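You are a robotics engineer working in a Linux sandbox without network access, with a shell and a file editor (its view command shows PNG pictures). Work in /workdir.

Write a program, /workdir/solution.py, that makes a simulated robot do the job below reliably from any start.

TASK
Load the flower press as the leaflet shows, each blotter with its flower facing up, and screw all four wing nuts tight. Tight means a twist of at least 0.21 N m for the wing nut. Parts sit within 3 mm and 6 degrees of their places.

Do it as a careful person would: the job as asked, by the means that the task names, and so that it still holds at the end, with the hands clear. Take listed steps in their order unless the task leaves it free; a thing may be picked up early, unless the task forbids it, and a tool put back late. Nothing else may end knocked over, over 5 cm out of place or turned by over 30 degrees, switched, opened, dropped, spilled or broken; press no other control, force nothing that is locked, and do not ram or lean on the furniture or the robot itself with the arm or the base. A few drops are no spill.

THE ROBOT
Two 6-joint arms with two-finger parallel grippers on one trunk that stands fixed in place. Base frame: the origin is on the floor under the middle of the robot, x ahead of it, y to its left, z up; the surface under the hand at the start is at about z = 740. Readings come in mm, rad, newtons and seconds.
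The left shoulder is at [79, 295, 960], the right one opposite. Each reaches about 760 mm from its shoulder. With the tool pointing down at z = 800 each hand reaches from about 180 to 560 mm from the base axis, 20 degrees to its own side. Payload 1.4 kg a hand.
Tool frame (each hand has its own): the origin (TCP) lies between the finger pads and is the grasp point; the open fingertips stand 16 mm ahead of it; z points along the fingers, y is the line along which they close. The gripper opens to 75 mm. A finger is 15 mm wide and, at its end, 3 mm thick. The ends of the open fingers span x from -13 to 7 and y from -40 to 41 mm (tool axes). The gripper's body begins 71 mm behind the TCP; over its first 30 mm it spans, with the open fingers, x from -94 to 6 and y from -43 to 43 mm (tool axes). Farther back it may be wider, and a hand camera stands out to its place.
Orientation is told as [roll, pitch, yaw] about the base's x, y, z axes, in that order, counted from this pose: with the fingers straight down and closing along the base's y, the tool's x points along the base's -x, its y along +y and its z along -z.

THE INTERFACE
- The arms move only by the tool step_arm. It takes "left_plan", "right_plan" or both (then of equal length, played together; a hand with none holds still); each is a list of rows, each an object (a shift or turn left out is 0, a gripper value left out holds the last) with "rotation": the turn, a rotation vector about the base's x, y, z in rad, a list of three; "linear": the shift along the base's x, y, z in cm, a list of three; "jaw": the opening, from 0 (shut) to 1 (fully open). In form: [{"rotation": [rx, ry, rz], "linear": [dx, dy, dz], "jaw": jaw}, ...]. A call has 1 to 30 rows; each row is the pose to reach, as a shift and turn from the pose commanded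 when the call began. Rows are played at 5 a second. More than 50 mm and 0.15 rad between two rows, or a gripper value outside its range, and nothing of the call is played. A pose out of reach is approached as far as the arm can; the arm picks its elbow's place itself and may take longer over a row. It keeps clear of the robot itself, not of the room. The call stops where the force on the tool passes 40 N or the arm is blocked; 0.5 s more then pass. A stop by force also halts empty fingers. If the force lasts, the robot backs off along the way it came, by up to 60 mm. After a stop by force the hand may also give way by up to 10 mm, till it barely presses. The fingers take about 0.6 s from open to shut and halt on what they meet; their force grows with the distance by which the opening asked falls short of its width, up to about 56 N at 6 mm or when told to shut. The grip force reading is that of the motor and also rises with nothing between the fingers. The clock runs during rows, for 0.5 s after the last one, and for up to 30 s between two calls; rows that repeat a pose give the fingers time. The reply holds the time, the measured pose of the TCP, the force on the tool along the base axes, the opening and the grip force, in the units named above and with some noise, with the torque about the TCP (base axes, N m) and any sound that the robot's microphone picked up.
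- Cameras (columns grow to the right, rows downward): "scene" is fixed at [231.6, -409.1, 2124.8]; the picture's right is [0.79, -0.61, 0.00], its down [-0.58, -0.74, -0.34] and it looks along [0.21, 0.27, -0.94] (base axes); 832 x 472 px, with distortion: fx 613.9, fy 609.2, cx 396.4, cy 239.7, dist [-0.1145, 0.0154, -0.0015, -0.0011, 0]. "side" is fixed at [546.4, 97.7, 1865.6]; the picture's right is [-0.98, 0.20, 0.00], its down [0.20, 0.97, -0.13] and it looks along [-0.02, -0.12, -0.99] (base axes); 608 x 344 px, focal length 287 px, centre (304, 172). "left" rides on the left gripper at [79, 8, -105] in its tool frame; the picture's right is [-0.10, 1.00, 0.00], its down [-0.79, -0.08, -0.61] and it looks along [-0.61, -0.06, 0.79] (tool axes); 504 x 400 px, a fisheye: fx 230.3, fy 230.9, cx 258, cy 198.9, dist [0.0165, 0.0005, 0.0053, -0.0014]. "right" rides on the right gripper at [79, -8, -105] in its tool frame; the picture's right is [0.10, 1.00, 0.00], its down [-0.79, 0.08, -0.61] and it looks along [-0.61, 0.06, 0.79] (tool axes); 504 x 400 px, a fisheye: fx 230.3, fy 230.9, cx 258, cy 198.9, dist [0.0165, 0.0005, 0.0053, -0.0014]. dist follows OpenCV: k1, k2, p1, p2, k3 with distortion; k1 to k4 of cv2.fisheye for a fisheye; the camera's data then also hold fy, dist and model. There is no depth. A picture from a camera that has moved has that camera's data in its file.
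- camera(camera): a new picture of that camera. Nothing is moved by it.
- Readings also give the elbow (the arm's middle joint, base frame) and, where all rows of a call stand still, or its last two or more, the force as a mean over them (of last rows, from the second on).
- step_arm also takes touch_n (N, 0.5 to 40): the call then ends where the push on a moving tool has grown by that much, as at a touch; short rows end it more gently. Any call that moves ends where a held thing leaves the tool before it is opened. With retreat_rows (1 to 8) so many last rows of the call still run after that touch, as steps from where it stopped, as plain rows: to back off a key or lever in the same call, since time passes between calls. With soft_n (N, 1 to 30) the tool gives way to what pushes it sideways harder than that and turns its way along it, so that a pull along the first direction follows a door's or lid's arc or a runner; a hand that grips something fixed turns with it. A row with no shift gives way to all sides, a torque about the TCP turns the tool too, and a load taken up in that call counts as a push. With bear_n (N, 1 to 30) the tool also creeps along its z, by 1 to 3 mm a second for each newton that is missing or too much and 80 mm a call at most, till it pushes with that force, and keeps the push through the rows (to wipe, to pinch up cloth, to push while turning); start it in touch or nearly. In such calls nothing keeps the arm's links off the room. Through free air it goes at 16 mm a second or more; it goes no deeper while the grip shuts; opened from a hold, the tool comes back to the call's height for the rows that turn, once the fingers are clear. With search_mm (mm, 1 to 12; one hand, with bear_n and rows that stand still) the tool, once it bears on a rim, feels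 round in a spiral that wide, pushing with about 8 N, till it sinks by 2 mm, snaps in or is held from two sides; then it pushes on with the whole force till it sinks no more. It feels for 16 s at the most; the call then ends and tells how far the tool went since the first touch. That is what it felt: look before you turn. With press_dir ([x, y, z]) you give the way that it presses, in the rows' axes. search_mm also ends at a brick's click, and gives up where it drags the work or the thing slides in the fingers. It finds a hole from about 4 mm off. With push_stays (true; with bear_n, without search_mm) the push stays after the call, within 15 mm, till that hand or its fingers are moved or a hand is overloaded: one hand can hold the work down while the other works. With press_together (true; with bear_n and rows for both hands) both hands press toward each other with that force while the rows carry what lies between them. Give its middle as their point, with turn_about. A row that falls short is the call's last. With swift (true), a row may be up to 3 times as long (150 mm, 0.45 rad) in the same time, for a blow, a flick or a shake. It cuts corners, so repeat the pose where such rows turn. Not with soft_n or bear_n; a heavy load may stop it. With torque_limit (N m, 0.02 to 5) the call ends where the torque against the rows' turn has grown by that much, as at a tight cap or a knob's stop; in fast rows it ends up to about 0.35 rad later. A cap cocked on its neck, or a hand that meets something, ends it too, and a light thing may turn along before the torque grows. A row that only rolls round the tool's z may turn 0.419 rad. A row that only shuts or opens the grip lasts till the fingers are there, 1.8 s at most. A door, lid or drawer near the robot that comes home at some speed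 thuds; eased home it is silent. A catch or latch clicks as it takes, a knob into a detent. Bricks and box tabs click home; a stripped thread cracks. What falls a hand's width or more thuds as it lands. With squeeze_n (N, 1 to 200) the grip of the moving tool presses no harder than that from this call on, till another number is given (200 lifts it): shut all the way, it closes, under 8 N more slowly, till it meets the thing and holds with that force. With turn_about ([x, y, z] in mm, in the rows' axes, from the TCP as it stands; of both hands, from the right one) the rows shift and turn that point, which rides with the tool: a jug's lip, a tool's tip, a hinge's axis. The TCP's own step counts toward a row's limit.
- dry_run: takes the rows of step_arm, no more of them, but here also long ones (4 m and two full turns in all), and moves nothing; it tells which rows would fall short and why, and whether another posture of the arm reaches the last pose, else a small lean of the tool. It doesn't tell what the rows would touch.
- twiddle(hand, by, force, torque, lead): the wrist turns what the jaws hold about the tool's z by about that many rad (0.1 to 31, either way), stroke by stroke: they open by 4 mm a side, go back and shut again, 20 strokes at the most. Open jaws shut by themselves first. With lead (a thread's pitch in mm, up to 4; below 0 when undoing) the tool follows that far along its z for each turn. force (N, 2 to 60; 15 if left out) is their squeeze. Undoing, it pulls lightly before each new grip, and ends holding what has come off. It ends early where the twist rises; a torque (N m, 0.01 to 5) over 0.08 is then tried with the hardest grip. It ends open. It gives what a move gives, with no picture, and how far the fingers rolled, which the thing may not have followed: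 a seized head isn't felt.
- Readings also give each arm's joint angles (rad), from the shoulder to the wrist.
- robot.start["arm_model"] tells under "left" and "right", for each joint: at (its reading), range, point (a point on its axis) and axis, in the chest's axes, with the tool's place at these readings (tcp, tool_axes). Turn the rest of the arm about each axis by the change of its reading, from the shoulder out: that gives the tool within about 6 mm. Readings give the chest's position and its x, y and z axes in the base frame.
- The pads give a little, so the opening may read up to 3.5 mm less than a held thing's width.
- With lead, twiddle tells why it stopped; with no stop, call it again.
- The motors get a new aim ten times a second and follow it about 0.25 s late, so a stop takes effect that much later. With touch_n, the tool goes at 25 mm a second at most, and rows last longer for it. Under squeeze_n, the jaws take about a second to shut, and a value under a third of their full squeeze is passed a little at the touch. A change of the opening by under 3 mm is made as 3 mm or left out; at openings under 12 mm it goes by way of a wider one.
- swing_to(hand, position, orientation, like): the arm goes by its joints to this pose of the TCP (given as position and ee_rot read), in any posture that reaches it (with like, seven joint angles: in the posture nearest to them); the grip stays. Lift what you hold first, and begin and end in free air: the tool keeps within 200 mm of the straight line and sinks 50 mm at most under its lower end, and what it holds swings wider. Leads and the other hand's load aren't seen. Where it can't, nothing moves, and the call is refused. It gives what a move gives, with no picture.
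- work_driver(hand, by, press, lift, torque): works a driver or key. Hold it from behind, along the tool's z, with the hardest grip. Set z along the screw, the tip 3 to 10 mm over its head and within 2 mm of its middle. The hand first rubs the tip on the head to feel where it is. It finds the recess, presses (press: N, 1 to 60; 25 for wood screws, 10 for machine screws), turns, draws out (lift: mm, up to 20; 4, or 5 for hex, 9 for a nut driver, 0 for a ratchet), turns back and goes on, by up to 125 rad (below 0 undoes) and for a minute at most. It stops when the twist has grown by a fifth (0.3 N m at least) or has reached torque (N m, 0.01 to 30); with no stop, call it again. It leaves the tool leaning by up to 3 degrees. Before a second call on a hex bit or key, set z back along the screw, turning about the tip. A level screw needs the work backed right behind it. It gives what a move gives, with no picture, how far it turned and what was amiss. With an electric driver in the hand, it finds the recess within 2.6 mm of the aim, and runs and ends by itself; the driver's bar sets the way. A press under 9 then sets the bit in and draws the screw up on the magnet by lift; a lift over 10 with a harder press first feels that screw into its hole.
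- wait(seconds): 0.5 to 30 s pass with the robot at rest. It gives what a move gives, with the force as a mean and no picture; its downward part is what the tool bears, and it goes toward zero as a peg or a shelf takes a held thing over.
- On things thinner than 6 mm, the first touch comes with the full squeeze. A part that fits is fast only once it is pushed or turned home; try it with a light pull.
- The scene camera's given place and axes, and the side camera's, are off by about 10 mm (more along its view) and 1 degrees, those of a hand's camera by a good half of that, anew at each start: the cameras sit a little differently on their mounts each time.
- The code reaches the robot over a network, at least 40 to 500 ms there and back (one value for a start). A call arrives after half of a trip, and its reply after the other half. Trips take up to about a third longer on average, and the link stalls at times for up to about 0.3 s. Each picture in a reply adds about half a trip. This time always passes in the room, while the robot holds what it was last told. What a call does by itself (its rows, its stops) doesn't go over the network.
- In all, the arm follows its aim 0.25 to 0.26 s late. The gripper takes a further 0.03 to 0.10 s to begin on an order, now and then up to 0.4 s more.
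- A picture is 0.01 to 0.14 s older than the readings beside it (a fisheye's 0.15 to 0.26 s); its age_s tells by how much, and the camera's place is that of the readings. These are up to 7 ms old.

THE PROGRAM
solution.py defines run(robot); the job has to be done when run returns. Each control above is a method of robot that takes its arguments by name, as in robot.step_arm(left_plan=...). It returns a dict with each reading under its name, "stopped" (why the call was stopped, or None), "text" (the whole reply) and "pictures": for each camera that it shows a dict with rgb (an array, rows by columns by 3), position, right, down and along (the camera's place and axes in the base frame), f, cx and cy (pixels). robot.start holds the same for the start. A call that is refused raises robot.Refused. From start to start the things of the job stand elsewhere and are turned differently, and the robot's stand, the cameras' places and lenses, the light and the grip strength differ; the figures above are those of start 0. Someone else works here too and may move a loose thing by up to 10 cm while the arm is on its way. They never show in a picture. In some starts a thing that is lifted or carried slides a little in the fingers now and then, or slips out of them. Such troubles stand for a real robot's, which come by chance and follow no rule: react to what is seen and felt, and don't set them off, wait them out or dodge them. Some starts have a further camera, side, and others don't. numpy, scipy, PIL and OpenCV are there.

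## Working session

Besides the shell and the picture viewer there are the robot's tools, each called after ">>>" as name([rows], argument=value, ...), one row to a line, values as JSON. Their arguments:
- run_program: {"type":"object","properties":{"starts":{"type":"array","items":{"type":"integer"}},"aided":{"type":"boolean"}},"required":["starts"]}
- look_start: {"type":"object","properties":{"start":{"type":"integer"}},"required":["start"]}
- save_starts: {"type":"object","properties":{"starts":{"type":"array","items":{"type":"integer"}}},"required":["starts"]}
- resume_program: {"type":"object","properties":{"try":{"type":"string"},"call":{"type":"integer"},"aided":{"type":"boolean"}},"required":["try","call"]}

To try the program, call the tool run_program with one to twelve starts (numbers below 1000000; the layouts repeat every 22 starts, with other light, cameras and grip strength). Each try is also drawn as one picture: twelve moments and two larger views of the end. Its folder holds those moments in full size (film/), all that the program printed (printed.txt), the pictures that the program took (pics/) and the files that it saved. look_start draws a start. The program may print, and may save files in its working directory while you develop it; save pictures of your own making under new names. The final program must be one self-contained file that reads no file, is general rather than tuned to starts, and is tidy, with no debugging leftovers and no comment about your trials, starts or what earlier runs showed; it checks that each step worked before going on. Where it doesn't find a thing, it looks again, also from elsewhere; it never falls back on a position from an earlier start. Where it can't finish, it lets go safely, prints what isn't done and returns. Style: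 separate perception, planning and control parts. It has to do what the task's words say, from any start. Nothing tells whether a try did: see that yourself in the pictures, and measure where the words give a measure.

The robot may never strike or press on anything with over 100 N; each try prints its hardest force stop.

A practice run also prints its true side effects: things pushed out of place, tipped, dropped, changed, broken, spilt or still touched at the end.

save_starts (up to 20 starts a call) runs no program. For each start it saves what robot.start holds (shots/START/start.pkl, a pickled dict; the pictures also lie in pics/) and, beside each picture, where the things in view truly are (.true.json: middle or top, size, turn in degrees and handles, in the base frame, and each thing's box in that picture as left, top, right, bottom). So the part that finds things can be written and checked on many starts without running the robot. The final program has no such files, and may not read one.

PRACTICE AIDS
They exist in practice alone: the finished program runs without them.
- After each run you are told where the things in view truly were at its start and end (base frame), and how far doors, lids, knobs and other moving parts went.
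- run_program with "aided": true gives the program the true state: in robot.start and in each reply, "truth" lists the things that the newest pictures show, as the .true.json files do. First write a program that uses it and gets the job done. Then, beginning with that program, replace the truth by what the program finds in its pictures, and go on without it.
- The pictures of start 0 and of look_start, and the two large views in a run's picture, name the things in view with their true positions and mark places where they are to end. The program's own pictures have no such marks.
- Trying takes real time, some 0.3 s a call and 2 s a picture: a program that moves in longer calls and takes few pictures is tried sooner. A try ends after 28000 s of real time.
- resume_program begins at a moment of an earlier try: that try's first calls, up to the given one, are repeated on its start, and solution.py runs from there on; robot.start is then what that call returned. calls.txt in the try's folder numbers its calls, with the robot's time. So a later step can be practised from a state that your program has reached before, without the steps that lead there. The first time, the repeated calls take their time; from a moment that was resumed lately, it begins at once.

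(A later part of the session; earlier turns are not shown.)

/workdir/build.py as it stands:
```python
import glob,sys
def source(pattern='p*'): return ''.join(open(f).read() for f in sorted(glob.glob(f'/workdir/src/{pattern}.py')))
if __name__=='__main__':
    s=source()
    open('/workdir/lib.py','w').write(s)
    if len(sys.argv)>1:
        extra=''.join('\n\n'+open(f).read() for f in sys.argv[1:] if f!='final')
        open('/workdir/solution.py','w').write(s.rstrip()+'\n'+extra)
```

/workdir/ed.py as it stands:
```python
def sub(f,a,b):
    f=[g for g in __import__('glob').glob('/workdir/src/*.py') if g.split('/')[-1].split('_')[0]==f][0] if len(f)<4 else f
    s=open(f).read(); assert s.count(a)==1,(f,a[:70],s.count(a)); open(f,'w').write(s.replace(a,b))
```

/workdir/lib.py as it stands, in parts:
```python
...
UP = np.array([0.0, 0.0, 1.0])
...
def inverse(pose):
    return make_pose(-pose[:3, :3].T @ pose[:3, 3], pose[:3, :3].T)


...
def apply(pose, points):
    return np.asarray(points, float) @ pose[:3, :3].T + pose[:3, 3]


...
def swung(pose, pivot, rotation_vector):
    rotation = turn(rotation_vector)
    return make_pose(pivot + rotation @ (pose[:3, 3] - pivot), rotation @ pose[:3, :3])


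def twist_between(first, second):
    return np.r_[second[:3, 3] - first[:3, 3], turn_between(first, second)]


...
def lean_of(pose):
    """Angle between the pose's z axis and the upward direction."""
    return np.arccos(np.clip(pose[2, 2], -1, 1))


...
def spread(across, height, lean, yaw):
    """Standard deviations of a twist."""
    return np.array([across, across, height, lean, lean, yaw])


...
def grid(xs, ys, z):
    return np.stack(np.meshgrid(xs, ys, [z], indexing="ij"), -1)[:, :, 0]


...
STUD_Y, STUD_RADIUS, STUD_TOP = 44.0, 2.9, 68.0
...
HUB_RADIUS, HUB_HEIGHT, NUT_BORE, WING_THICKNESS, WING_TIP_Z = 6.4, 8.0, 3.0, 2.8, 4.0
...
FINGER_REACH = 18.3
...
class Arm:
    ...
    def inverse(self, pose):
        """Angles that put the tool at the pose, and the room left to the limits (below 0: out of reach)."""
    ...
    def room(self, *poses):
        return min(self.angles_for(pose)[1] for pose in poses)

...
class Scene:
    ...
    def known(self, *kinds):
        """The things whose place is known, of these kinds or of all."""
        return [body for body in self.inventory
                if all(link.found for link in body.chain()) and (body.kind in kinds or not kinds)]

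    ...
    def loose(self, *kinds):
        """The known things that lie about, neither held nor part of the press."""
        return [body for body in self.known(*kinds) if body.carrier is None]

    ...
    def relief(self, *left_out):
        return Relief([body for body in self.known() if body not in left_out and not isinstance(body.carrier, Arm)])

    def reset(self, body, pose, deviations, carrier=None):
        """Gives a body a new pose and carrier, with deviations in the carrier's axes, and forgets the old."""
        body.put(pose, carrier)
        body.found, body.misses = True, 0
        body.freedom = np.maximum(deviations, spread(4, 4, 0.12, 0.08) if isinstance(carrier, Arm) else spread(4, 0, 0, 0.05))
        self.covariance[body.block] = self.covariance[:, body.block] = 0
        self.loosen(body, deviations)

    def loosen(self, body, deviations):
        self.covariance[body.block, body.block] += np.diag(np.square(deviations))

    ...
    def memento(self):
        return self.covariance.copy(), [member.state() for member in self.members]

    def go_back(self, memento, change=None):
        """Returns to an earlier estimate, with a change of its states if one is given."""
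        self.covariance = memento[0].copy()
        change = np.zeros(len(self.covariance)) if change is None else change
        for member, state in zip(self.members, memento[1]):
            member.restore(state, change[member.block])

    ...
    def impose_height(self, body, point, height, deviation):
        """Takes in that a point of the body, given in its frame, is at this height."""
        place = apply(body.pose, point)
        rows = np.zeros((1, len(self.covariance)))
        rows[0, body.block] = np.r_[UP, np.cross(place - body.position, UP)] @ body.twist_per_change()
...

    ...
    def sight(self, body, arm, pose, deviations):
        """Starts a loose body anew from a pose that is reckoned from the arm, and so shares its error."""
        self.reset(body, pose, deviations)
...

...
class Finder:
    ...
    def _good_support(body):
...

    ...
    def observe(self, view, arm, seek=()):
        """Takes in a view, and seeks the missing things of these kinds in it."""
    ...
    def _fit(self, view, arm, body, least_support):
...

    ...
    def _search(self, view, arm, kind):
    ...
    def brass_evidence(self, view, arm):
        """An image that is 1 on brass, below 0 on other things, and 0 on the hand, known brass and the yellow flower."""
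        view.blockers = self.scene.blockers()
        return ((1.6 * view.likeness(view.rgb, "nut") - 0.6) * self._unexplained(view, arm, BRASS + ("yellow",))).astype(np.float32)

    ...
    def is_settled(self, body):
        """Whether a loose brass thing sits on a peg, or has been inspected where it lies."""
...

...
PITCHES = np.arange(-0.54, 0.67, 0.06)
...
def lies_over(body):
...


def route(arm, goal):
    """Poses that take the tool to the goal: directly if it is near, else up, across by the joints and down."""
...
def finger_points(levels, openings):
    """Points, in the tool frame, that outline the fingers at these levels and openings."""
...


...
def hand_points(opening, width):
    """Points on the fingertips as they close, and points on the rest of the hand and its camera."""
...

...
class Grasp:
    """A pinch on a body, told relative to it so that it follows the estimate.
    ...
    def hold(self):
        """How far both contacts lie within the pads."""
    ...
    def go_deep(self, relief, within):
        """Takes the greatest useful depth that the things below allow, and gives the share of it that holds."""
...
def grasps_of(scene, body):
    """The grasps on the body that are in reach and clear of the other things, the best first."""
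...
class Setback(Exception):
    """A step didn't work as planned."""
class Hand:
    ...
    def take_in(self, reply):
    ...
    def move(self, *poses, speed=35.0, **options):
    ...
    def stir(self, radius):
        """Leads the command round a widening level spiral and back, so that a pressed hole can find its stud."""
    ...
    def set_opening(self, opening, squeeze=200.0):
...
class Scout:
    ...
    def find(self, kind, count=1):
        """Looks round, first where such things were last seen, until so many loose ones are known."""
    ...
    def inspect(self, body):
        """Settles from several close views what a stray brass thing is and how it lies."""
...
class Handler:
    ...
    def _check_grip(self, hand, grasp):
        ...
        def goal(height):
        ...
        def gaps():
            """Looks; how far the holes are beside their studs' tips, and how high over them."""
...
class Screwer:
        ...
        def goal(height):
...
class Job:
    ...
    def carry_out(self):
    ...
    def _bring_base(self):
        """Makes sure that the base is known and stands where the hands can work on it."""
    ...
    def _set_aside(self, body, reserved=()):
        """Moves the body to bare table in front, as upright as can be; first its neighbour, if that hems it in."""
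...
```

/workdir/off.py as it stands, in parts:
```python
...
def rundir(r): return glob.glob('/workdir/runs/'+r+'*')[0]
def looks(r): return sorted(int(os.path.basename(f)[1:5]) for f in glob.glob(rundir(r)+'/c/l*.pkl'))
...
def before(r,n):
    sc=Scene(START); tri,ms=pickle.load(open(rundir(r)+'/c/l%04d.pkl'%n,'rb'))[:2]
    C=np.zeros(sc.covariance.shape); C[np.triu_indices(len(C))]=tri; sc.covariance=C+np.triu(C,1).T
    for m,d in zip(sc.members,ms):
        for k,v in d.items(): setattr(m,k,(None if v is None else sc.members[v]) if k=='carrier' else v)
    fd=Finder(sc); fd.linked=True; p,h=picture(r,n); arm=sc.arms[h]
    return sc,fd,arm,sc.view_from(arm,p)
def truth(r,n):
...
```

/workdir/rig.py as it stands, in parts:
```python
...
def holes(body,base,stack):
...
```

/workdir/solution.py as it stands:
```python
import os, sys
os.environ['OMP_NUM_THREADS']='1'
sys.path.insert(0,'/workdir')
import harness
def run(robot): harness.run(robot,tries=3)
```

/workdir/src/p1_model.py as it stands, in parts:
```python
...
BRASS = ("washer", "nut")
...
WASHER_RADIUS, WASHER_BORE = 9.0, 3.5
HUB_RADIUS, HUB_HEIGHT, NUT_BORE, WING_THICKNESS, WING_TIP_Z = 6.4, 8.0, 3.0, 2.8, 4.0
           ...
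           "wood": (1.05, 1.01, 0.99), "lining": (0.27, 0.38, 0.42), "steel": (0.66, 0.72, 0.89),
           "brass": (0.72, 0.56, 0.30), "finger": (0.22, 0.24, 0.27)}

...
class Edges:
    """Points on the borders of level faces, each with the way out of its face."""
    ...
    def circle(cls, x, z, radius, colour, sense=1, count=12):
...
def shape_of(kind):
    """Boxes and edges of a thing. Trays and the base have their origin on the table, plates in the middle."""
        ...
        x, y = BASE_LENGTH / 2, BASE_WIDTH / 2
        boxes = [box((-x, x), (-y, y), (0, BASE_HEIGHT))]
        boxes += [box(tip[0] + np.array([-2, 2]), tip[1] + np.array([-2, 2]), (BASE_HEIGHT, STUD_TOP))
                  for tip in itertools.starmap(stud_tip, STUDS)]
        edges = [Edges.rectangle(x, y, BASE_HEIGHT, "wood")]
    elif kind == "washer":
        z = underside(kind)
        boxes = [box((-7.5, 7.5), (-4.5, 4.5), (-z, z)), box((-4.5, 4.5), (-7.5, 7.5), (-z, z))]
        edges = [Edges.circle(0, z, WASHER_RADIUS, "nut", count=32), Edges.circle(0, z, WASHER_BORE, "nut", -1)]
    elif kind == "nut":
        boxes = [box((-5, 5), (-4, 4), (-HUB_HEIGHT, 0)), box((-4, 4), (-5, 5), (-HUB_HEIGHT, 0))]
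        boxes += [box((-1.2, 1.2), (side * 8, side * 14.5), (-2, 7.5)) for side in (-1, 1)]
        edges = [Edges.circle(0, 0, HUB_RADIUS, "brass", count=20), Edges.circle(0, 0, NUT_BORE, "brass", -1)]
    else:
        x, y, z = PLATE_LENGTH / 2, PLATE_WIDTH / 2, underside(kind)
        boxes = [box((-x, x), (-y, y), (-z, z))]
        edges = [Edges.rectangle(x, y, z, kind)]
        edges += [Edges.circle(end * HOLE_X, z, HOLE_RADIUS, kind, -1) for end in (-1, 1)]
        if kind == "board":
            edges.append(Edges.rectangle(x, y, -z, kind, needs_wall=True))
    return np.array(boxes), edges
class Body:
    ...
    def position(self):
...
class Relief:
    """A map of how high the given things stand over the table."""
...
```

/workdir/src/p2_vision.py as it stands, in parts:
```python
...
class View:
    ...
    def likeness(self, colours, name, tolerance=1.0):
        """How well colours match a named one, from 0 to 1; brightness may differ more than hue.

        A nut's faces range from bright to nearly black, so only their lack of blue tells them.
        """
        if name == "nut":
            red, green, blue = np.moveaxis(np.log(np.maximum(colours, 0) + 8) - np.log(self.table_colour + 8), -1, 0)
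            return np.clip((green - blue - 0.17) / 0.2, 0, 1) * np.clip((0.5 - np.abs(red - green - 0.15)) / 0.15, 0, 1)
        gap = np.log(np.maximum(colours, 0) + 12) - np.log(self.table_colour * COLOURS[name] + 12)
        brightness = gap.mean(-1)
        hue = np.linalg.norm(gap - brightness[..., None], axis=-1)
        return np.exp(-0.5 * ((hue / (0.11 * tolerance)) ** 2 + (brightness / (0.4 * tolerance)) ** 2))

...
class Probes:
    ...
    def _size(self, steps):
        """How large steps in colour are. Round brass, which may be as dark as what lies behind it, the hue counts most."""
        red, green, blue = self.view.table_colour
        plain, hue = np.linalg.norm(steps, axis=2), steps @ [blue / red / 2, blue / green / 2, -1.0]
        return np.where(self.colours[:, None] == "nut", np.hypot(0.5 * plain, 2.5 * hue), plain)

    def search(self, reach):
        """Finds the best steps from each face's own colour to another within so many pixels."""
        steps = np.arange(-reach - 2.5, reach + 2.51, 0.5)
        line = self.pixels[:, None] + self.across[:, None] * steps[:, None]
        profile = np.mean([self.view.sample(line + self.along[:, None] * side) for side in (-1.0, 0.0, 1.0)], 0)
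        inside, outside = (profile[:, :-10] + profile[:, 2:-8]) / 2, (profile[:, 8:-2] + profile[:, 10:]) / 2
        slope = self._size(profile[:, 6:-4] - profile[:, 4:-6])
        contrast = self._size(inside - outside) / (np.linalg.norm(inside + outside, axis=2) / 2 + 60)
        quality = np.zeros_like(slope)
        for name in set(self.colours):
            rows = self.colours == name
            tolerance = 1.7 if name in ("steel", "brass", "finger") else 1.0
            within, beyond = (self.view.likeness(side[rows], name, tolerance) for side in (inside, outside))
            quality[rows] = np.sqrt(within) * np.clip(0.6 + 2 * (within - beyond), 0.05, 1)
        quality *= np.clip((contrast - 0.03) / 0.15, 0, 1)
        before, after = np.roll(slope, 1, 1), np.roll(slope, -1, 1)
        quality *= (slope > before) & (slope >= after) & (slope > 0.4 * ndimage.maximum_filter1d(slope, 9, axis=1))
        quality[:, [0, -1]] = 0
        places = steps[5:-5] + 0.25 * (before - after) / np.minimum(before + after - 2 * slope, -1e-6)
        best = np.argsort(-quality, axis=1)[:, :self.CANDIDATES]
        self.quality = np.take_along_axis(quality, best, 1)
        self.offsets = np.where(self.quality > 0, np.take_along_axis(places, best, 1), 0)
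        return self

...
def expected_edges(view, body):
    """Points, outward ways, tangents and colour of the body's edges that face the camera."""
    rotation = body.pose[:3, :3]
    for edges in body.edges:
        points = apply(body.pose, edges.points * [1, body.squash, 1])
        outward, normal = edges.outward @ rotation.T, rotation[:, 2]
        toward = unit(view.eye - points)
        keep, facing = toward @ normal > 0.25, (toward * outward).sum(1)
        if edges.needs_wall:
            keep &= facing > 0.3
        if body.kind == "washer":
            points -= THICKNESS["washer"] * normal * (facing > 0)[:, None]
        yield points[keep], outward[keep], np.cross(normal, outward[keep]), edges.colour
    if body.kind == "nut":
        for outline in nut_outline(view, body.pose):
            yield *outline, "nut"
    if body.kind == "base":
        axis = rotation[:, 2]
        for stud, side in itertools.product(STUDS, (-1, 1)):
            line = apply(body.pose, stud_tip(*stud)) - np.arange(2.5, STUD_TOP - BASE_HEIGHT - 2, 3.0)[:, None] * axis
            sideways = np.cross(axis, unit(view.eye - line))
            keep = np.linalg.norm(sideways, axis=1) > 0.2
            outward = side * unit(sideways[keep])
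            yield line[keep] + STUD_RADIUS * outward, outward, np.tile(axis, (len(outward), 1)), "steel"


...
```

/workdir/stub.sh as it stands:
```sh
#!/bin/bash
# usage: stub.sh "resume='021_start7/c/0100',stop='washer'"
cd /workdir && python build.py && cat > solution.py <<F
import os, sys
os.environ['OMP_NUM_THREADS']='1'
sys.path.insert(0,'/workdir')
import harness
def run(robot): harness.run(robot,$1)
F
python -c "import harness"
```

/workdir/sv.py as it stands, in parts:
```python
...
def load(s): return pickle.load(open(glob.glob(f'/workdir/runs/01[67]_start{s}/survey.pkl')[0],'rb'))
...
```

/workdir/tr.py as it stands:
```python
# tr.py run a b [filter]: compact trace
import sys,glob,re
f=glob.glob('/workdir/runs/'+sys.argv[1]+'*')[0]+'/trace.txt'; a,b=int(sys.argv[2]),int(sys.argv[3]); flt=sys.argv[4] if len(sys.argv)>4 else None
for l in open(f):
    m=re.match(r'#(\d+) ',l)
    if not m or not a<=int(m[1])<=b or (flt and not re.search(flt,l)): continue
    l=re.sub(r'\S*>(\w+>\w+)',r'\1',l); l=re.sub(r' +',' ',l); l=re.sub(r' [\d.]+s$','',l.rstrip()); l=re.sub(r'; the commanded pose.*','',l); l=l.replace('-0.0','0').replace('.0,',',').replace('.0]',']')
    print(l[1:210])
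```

View /workdir/v/a.png

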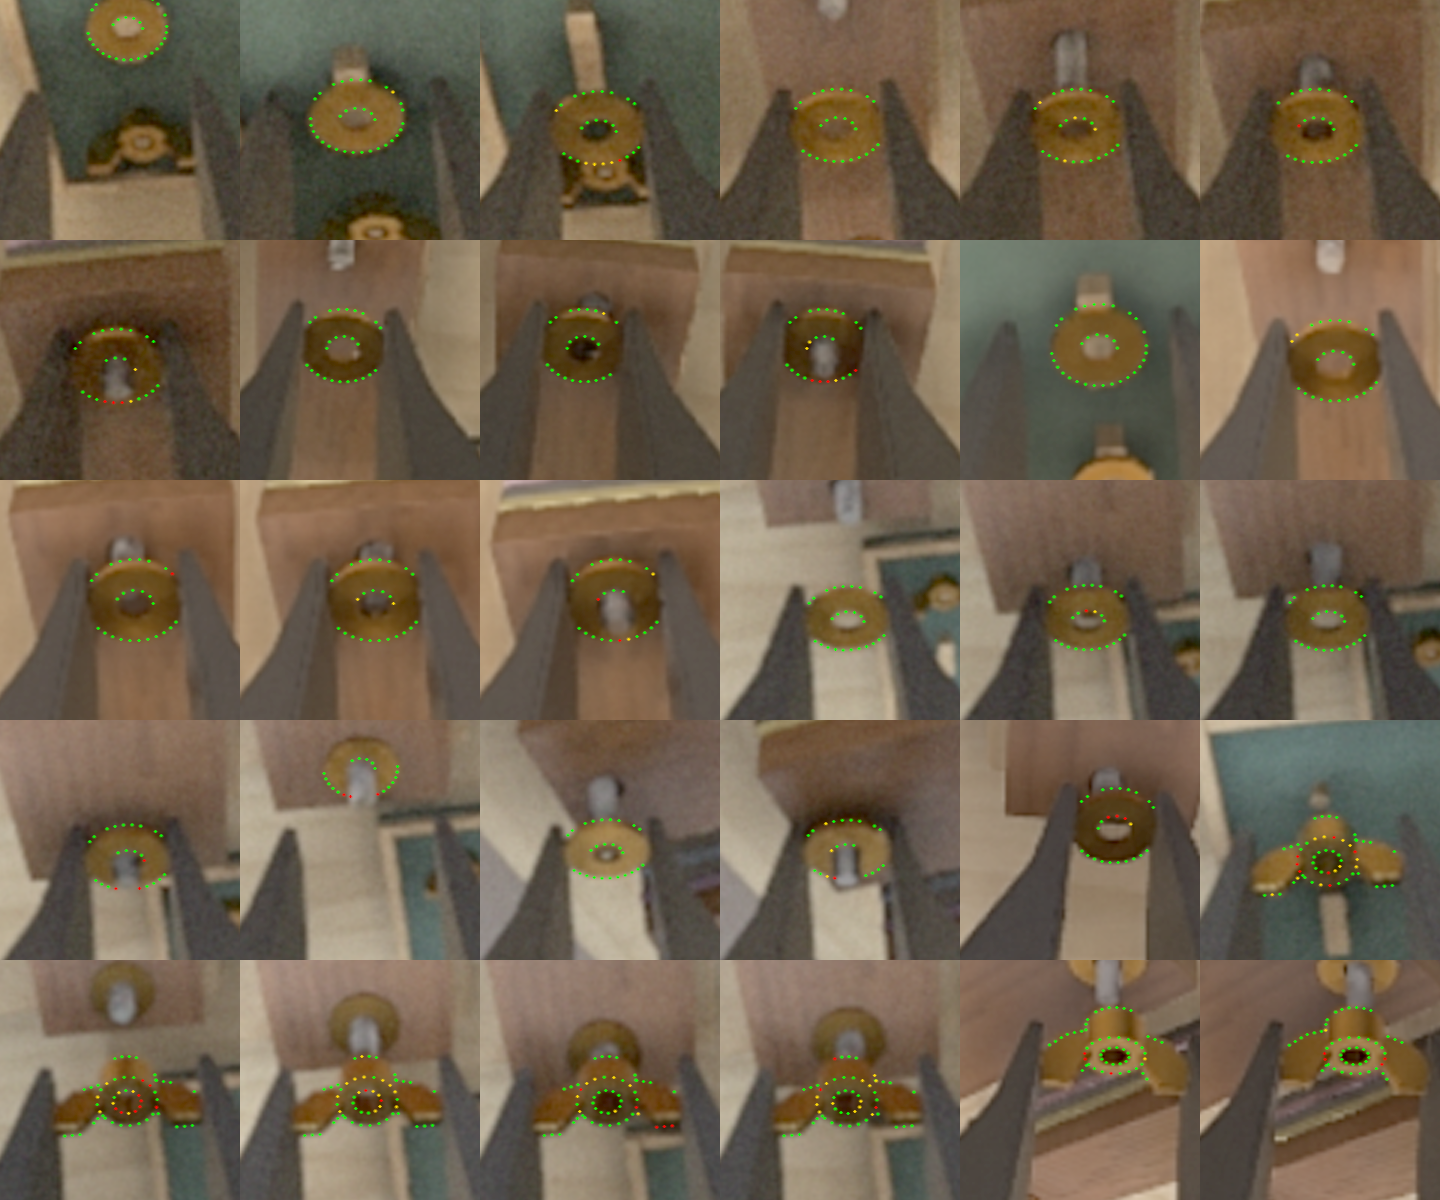

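```bash
cd /workdir && python tr.py 024_start7 447 460 'desc l f|look|stir'|cut -c1-200 | sed 's/|.*| held/held/'; python tr.py 024_start7 545 558 'desc r f|look|stir'| sed 's/|.*| held/held/';  python tr.py 024_start7 744 756 'desc r f|mv'; python tr.py 024_start7 460 531 'mv' | awk '{print $1,$4,$5,$6,$8,$9,$10,$11}' | sed -n '1,14p;48,60p'; python - <<'E'
from off import *
for n in looks('024_start7'):
    if 458<n<535 or 556<n<632:
        T=truth('024_start7',n); t=[x for x in T if 'nut' in x['name'] and x['centre'][2]>790]; ms=pickle.load(open(rundir('024_start7')+'/c/l%04d.pkl'%n,'rb'))[1]
        print(n,[(int(x['centre'][2]),x['yaw']) for x in t],['%.1f'%(740+m['local'][2,3]) for m in ms if m.get('kind')=='nut' and m['carrier'] and m['carrier']>1][-1:],end='; ')
E
```

```text
448 look l thread>gaps held [-1,-0.2,11.7] rel [58.1,45,105.6] lean0 true [57.5,45,106] tilt1 inn0.4/0.2 A54
449 desc l from 19 miss [0.5,1.1,-1,-0.1,-0.4,0] used [-1,1.7,-3.9] lag [-1.8,0.3,-2.7]
450 look l thread>gaps held [-1,-0.2,11.7] rel [58.5,44.7,85.9] lean1 true [57.5,44,86] tilt1 inn0.4/0.1 A56
451 desc l from 7 miss [-1.7,1,-1.9,0.2,0.5,-0.2] used [-1.8,0.3,-2.7] lag [-0.1,-0.7,-0.8]
452 look l thread>gaps held [-0.9,-0.2,11.7] rel [56.1,44.9,77.2] lean1 true [55.5,45,77] tilt0 inn0.1/0.1 A55
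453 desc l from -2 miss [0.1,-0.5,0.3,0.1,0,-0.2] used [-0.7,-0.3,-1.5] lag [-0.9,0.3,-2]
454 look l thread>gaps held [-1,-0.2,11.7] rel [58.2,43.6,79.3] lean0 true [57.5,43,79] tilt0 inn0.1/0.0 A56
455 desc l from 12 miss [0.6,-0.4,2.5,0.1,-0.1,-0.2] used [-0.8,0.1,-1.8] lag [-1.6,0.1,-4.2]
456 look l thread>gaps held [-0.9,-0.2,11.7] rel [58.4,43.9,69.5] lean0 true [57.5,44,69] tilt0 inn0.4/0.1 A57
460 look l thread>_let_slide | bas0.46 fel0.14 boa0.30 was0.02 nut0.48 was0.43 nut0.26 was0.49 nut0.40 inn0.5/0.2 A54
545 desc r from 19 miss [-0.5,-1.6,-2.6,-0.1,0,0.1] used [1.2,1.9,-2.5] lag [1.7,3.2,0.2]
546 look r thread>gaps held [-0.9,0.1,13] rel [-58.6,42.6,84.4] lean0 true [58.8,44.1,63] tilt0 inn0.3/0.0 A60
547 desc r from 5 miss [-0.2,1.1,2.7,0.2,0,0.1] used [1.7,3.2,0.2] lag [1.8,2,-2.5]
548 look r thread>gaps held [-0.9,0,12.9] rel [-58.1,45,81.7] lean0 true [58.8,44.1,63] tilt0 inn0.2/0.1 A61
549 desc r from 3 miss [0.3,1.7,1.1,0.3,-0.2,0.2] used [1.8,2.5,-1.4] lag [1.4,0.8,-2.5]
550 look r thread>gaps held [-0.8,0,12.8] rel [-57.6,45.5,80.2] lean0 true [58.8,44.1,63] tilt0 inn0.3/0.0 A62
551 desc r from 1 miss [0.1,0.8,0.6,0.1,-0.2,0] used [1.5,1.5,-2.1] lag [1.3,0.8,-2.7]
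552 look r thread>gaps held [-0.8,0,12.8] rel [-58,44.7,79.7] lean0 true [58.8,44.1,63] tilt0 inn0.1/0.0 A60
553 desc r from 13 miss [0.1,0.4,3.3,0,-0.1,0.1] used [1.4,1.1,-2.4] lag [1.1,0.8,-5.8]
554 look r thread>gaps held [-0.8,0,12.8] rel [-57.9,44.4,70.3] lean0 true [57.8,43.1,63] tilt0 inn0.1/0.1 A57N
558 look r thread>_let_slide | bas0.53 boa0.49 was0.22 nut0.42 nut0.46 inn0.4/0.4 A54
744 mv r 7 [270.9,-52.1,832.7] w30.8 F [-1,-1,1] T0.01 thread>descend
744 desc r from 21 miss [-1.8,0.1,-1.5,-0.3,0.2,-0.2] used [-0.3,2.1,-1.7] lag [1.5,2.1,-0.2]
746 mv r 6 [272.6,-52.5,825.2] w30.8 F [-2,-1,0] T02 thread>descend
746 desc r from 6 miss [-1.2,0.5,-1,-0.3,0.1,0] used [1.5,2.1,-0.2] lag [1.9,2.2,0.7]
748 mv r 10 [274.9,-52.4,827.2] w30.8 F [-0,-0,1] T0.02 thread>descend
748 desc r from -1 miss [0.9,0.3,0.9,-0.1,-0.2,0.1] used [1.7,2.1,0.3] lag [0.8,1.8,-0.7]
750 mv r 8 [278.9,-48.1,819.7] w30.8 F [0,1,1] T04 thread>descend
750 desc r from 13 miss [4.8,4.6,6.1,0.8,-1.3,0] used [1.2,1.9,-0.3] lag [-3.7,-2.7,-6]
752 mv r 22 [278.8,-47.6,816.4] w30.8 F [0,-0,0] T02 thread>stir
754 mv r 4 [278.5,-47.6,816.3] w30.8 F [1,2,2] T0.00 thread>_let_slide
755 mv r 2 [273.5,-52.7,813.8] w43.0 F [1,-0,1] T0.01 _let_slide>set_opening
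756 mv r 6 [270.6,-56.2,833.2] w43.0 F [1,0,-2] T0.02 _let_slide>shift
461 4 [385.2,41.8,860] w46.0 [-1,1,-1] T01 travel>move 
463 4 [385.8,39.8,854.1] w46.0 [-2,1,1] T0.01 travel>move 
464 6 [385.2,39.6,841.7] w46.0 [-1,0,1] T02 _approach>descend 
466 8 [385.3,39.2,822.1] w46.0 [0,0,1] T01 settle>descend 
467 2 [384.7,39.9,820.2] w31.1 [0,-1,0] T02 run_down>set_opening 
468 10 [389.8,37.3,820.6] w31.1 [-4,4,2] T0.07 run_down>_sweep 
469 2 [390,37.1,820.7] w46.0 [-2,1,1] T0.01 run_down>set_opening 
471 11 [385.3,38.6,816.8] w46.0 [-0,-0,-0] T0.01 run_down>_sweep 
472 2 [384.9,39,816.7] w30.8 [-1,0,1] T0.01 run_down>set_opening 
473 11 [390.8,36.7,817.6] w30.8 [2,-2,-1] T0.02 run_down>_sweep 
474 2 [389.7,37.3,816.6] w46.0 [0,-0,0] T02 run_down>set_opening 
476 11 [386.3,37.5,817.6] w46.0 [2,-2,0] T0.01 run_down>_sweep 
477 2 [385,38.9,817.1] w30.8 [1,-1,-1] T03 run_down>set_opening 
478 11 [391.5,37.5,818.3] w30.8 [5,-6,-0] T0.10 run_down>_sweep 
521 11 [386.9,37.4,816.4] w46.0 [7,-4,-1] T01 run_down>_sweep 
522 2 [387.6,37.2,816.6] w31.1 [-1,0,-1] T03 run_down>set_opening 
523 11 [391.2,34.6,817.7] w31.1 [1,-1,0] T0.03 run_down>_sweep 
524 2 [391.3,34.7,817.8] w46.0 [1,-1,0] T0.03 run_down>set_opening 
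526 11 [386.6,35.1,816.2] w46.0 [7,-4,-1] T05 run_down>_sweep 
527 2 [387.4,36.3,815.2] w31.1 [1,-1,1] T03 run_down>set_opening 
528 11 [390,33.8,818.3] w17.5 [-2,2,-0] T04 run_down>_sweep !!
529 2 [390.1,33.8,818.5] w46.5 [-1,0,0] T0.02 run_down>set_opening 
531 6 [389.4,34.7,845.1] w46.5 [-0,0,-1] T02 run_down>shift 
460 [(809, -92.0)] ['809.4']; 462 [(809, -92.0)] ['809.7']; 465 [(809, -92.0)] ['809.7']; 470 [(809, 112.0)] ['809.2']; 475 [(808, -67.0)] ['808.8']; 480 [(808, 114.0)] ['808.3']; 485 [(807, -65.0)] ['807.8']; 490 [(807, 116.0)] ['807.2']; 495 [(806, -63.0)] ['806.8']; 500 [(806, 119.0)] ['806.3']; 505 [(805, -60.0)] ['805.8']; 510 [(805, 121.0)] ['805.3']; 515 [(804, -58.0)] ['804.7']; 520 [(804, 123.0)] ['804.3']; 525 [(803, -56.0)] ['803.7']; 530 [(803, -94.0)] ['803.5']; 534 [(803, -94.0)] ['803.9']; 558 [(803, -94.0)] ['810.2']; 561 [(803, -94.0)] ['810.5']; 564 [(803, -94.0)] ['810.6']; 569 [(803, -94.0)] ['810.3']; 574 [(803, -94.0)] ['809.6']; 579 [(803, -94.0)] ['809.1']; 584 [(803, -94.0)] ['808.6']; 589 [(803, -94.0)] ['808.0']; 594 [(803, -94.0)] ['807.6']; 599 [(803, -94.0)] ['807.2']; 604 [(803, -94.0)] ['806.6']; 609 [(803, -94.0)] ['806.0']; 614 [(803, -94.0)] ['805.6']; 619 [(803, -94.0)] ['805.0']; 624 [(803, -94.0)] ['804.5']; 629 [(803, -95.0)] ['804.2']; 
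```

```bash
cd /workdir && cat > e1.py <<'E'
from ed import sub
import re
s=open('src/p1_model.py').read()
s=s.replace('WASHER_RADIUS, "nut", count=32), Edges.circle(0, z, WASHER_BORE, "nut", -1)','WASHER_RADIUS, "BR", count=32), Edges.circle(0, z, WASHER_BORE, "BR", -1)')
s=s.replace('HUB_RADIUS, "brass", count=20), Edges.circle(0, 0, NUT_BORE, "brass", -1)','HUB_RADIUS, "hub", count=20), Edges.circle(0, 0, NUT_BORE, "hub", -1)').replace('"brass": (0.72','"hub": (0.72').replace('"BR"','"brass"')
open('src/p1_model.py','w').write(s)
sub('p2','''A nut's faces range''','''Brass ranges''') if 0 else None
sub('p2','''A nut's faces range from bright to nearly black, so only their lack of blue tells them.''','''Brass ranges from bright to nearly black, so only its lack of blue tells it.''')
sub('p2','if name == "nut":','if name == "brass":')
sub('p2','self.colours[:, None] == "nut"','self.colours[:, None] == "brass"')
sub('p2','("steel", "brass", "finger")','("steel", "hub", "finger")')
sub('p2','yield *outline, "nut"','yield *outline, "brass"')
sub('p3b','view.likeness(view.rgb, "nut")','view.likeness(view.rgb, "brass")')
sub('off.py','''        for k,v in d.items(): setattr(m,k,(None if v is None else sc.members[v]) if k=='carrier' else v)''','''        for k,v in d.items(): setattr(m,k,(None if v is None else sc.members[v]) if k=='carrier' else v)
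    for m in sc.inventory: m.boxes,m.edges=shape_of(m.kind)''')
E
python e1.py; python build.py; cat > h4.py <<'E'
from off import *
for r,n in (('024_start1',398),('024_start20',429),('024_start7',772)):
    n=min(k for k in looks(r) if k>=n); sc,fd,arm,v=before(r,n); fd.observe(v,arm,BRASS)
    b=[b for b in sc.inventory if b.kind in BRASS and b.carrier is None and 200<b.position[0]<400][0]; b.found=True
    print(r,n,b.kind,b.position,lean_of(b.pose),len(grasps_of(sc,b))); rel=sc.relief(b)
    if b.kind=='washer':
      for a in sc.arms.values():
        for pitch in (-.06,0,.06):
            g=Grasp(a,b,0.,pitch,0,0,13.,4.); print(' room%.2f'%a.room(g.pose),'%.2f'%g.go_deep(rel,2),'d%.2f'%g.depth,'h%.2f'%g.hold(),end='')
      print()
print(PITCHES[::2])
E
python h4.py
```

```text
024_start1 402 washer [273.42  90.5  740.96] 0.01308270355291333 0
 room0.48 0.11 d0.61 h0.56 room0.43 0.18 d0.96 h0.91 room0.38 0.10 d0.55 h0.50 room0.29 0.11 d0.61 h0.56 room0.33 0.18 d0.96 h0.91 room0.37 0.10 d0.55 h0.50
024_start20 429 washer [259.1  271.08 740.92] 0.04856429178435044 0
 room0.42 0.11 d0.57 h0.56 room0.36 0.18 d0.92 h0.91 room0.31 0.10 d0.51 h0.50 room-0.47 0.11 d0.57 h0.56 room-0.44 0.18 d0.92 h0.91 room-0.42 0.10 d0.51 h0.50
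024_start7 772 nut [295.65   8.5  767.52] 2.151760828378302 0
[-0.54 -0.42 -0.3  -0.18 -0.06  0.06  0.18  0.3   0.42  0.54  0.66]
```

```bash
cd /workdir && cat > e1.py <<'E'
from ed import sub
sub('p4','PITCHES[::2] if','PITCHES[1::2] if')
sub('p4','if tight > 0.12:','if tight > 0.09:')
sub('p6','relief(body), 1) < 0.08','relief(body), 1) < 0.04')
sub('p4','''    """Points on the fingertips as they close, and points on the rest of the hand and its camera."""
    rest = [finger_points([-10.0, -25.0, -40.0, -55.0], [opening]),
            grid(np.linspace(-94, 6, 6), np.linspace(-43, 43, 5), -71).reshape(-1, 3),
            grid([50, 75, 100], [-30, 0, 30], -100).reshape(-1, 3)]
    return finger_points([FINGER_REACH, 13.0, 8.0, 1.0], np.linspace(opening, width, 3)), np.vstack(rest)
''','''    """Points on the fingertips as they close, on the fingers behind them, and on the gripper's body and camera."""
    bulk = [grid(np.linspace(-94, 6, 6), np.linspace(-43, 43, 5), -71), grid([50, 75, 100], [-30, 0, 30], -100)]
    return (finger_points([FINGER_REACH, 13.0, 8.0, 2.0], np.linspace(opening, width, 3)),
            finger_points(np.arange(-4.0, -60.0, -6.0), [opening]), np.vstack([part.reshape(-1, 3) for part in bulk]))
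''')
sub('p4','''    tips, rest = (apply(pose, points) for points in hand_points(round(opening), round(width)))
    return min((tips[:, 2] - relief.height(tips, within)).min(), (rest[:, 2] - relief.height(rest, 10)).min() - 6)
''','''    parts = [apply(pose, points) for points in hand_points(round(opening), round(width))]
    return min((part[:, 2] - relief.height(part, near)).min() - margin
               for part, near, margin in zip(parts, (within, within + 1, 10), (0, 1, 6)))
''')
sub('p4','''    relief = Relief([other for other in scene.known() if other is not body], [(pose, scene.base) for pose in reserved])''',
'''    relief = Relief([other for other in scene.inventory if other is not body], [(pose, scene.base) for pose in reserved])''')
sub('p4','''SQUEEZE = {"felt": 6.0, "nut": 15.0}''','''SQUEEZE = {"felt": 7.0, "washer": 15.0, "nut": 15.0}
FIRM_SQUEEZE = {"washer": 25.0, "nut": 45.0}''')
sub('p5','''            self.commanded = self.reading if reply["stopped"] else part[-1]
            if reply["stopped"] and "torque_limit" in options:
                return False
            if reply["stopped"]:
                raise Setback(f"the {self.name} hand stopped: {reply['stopped']}")
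        return True
''','''            self.commanded = part[-1]
            if reply["stopped"]:
                self._find_command()
                if "torque_limit" in options:
                    return False
                raise Setback(f"the {self.name} hand {reply['stopped'].split(';')[0]}")
        return True

    def _find_command(self):
        """After a stop the robot has a command of its own choosing, which shows where the arm comes to rest."""
        self.take_in(self.robot.step_arm(**{self.name + "_plan": [{"linear": [0, 0, 0]}] * 3}))
        self.commanded = self.reading
''')
sub('p5','''        self.move(*route(self.arm, goal), **options)
''','''        self.move(*route(self.arm, goal), **options)
        if np.any(np.abs(twist_between(self.reading, self.commanded)) > spread(10, 12, 0.05, 0.05)):
            self.commanded = self.reading
            self.move(goal)
''')
sub('p3b','''        options = [(body.pose, body.freedom)]
        if body.carrier is None:
            body.found = False
            options += [option for option in self._search(view, arm, body.kind)
                        if np.linalg.norm(option[0][:3, 3] - body.position) < (130 if support < 0.22 else 40)][:1]
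            body.found = True
        for pose, deviations in options[::-1]:
            if body.carrier:
                scene.loosen(body, deviations)
            else:
                scene.sight(body, arm, pose, deviations)
            if self._fit(view, arm, body, self._good_support(body) - 0.1) and body.support > support + 0.12:
                return
            scene.go_back(memento)
            view.pose, body.seen, body.support = arm.pose @ arm.mount, seen, support
''','''        options, fits = [(body.pose, body.freedom)], [(support + 0.12, support, seen, memento)]
        if body.carrier is None:
            body.found = False
            options += [option for option in self._search(view, arm, body.kind)
                        if np.linalg.norm(option[0][:3, 3] - body.position) < (130 if support < 0.22 else 40)][:1]
            body.found = True
        elif body.kind == "nut":
            pinch = apply(body.pose, UP * WING_TIP_Z)
            options += [(swung(body.pose, pinch, arm.pose[:3, 1] * angle), body.freedom / 2) for angle in (-0.8, -0.4, 0.4, 0.8)]
        for pose, deviations in options:
            if body.carrier:
                scene.reset(body, pose, deviations, arm)
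            else:
                scene.sight(body, arm, pose, deviations)
            if self._fit(view, arm, body, self._good_support(body) - 0.1):
                fits.append((body.support, body.support, body.seen, scene.memento()))
            scene.go_back(memento)
        _, body.support, body.seen, best = max(fits, key=lambda fit: fit[0])
        scene.go_back(best)
        view.pose = arm.pose @ arm.mount
''')
sub('p6','''        self._check_grip(hand, grasp)

''','''        if body.kind in BRASS and not lies_over(body):
            hand.set_opening(0, FIRM_SQUEEZE[body.kind])
        self._check_grip(hand, grasp)

''')
sub('p6','''            offsets = apply(inverse(base.pose) @ body.pose, holes) - apply(entry, holes)
''','''            if hand.arm.room(goal(0), goal(25)) < 0 or abs(np.arcsin(goal(0)[2, 0])) > PITCHES[-1] + 0.1:
                raise Setback(f"the {body.kind} has turned in the fingers")
            offsets = apply(inverse(base.pose) @ body.pose, holes) - apply(entry, holes)
''')
sub('p6','''            height = gaps()[1]
            if height > -3.5:
                if body.kind in BRASS and height > -2.5:
                    scene.impose_height(body, holes[0], base.position[2] + STUD_TOP - 0.3, 0.4)
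                hand.stir(4.0)
                height = gaps()[1]
            if height < -3.5:
''','''            beside, height = gaps()
            if beside < 2.5 and height > -3.5:
                if body.kind in BRASS and height > -2.5:
                    scene.impose_height(body, holes[0], base.position[2] + STUD_TOP - 0.3, 0.4)
                hand.stir(4.0)
                beside, height = gaps()
            if beside < 2.5 and height < -3.5:
''')
E
python e1.py; python build.py; python h4.py; cat > x2.py <<'E'
from dev import *
def script(job,R,log):
    sc=job.scene
    def righting():
        for _ in range(14):
            job._bring_base(); job.scout.find('nut',4)
            todo=[b for b in sc.loose('nut') if not job.finder.is_settled(b)]
            if todo: job.scout.inspect(todo[0]); continue
            todo=[b for b in sc.loose('nut') if lies_over(b)]
            if not todo: return
            job._set_aside(todo[0])
        raise Setback('too long')
    del job.to_do[1:]; job.to_do+= [('bring',job._bring_base),('right nuts',righting)]
    job.carry_out()
    print([(b.position.round().tolist(),round(lean_of(b.pose),2)) for b in sc.loose('nut')])
E
./stub.sh "tries=5,script=__import__('x2').script"; python - <<'E'
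import json,glob
for s in range(22):
    T={}
    for f in glob.glob(f'/workdir/shots/{s}/pics/*.true.json'):
        d=json.load(open(f)); d=d if isinstance(d,list) else d.get('things',d)
        for t in d:
            if 'nut' in t['name'] and t.get('tilt',0)>20: T[tuple(round(c) for c in t['centre'])]=round(t['tilt'])
    print(s,T)
E
```

```text
024_start1 402 washer [273.42  90.5  740.96] 0.01308270355291333 56
 room0.48 0.11 d0.61 h0.56 room0.43 0.18 d0.96 h0.91 room0.38 0.10 d0.55 h0.50 room0.29 0.11 d0.61 h0.56 room0.33 0.18 d0.96 h0.91 room0.37 0.10 d0.55 h0.50
024_start20 429 washer [259.1  271.08 740.92] 0.04856429178435044 30
 room0.42 0.11 d0.57 h0.56 room0.36 0.18 d0.92 h0.91 room0.31 0.10 d0.51 h0.50 room-0.47 0.11 d0.57 h0.56 room-0.44 0.18 d0.92 h0.91 room-0.42 0.10 d0.51 h0.50
024_start7 772 nut [295.65   8.5  767.52] 2.151760828378302 0
[-0.54 -0.42 -0.3  -0.18 -0.06  0.06  0.18  0.3   0.42  0.54  0.66]
0 {}
1 {}
2 {}
3 {}
4 {(540, 113, 751): 90}
5 {}
6 {}
7 {}
8 {}
9 {}
10 {}
11 {(340, 324, 746): 122}
12 {}
13 {(435, -23, 746): 90}
14 {}
15 {(552, 107, 751): 90}
16 {}
17 {}
18 {(464, 208, 751): 90}
19 {}
20 {}
21 {}
```

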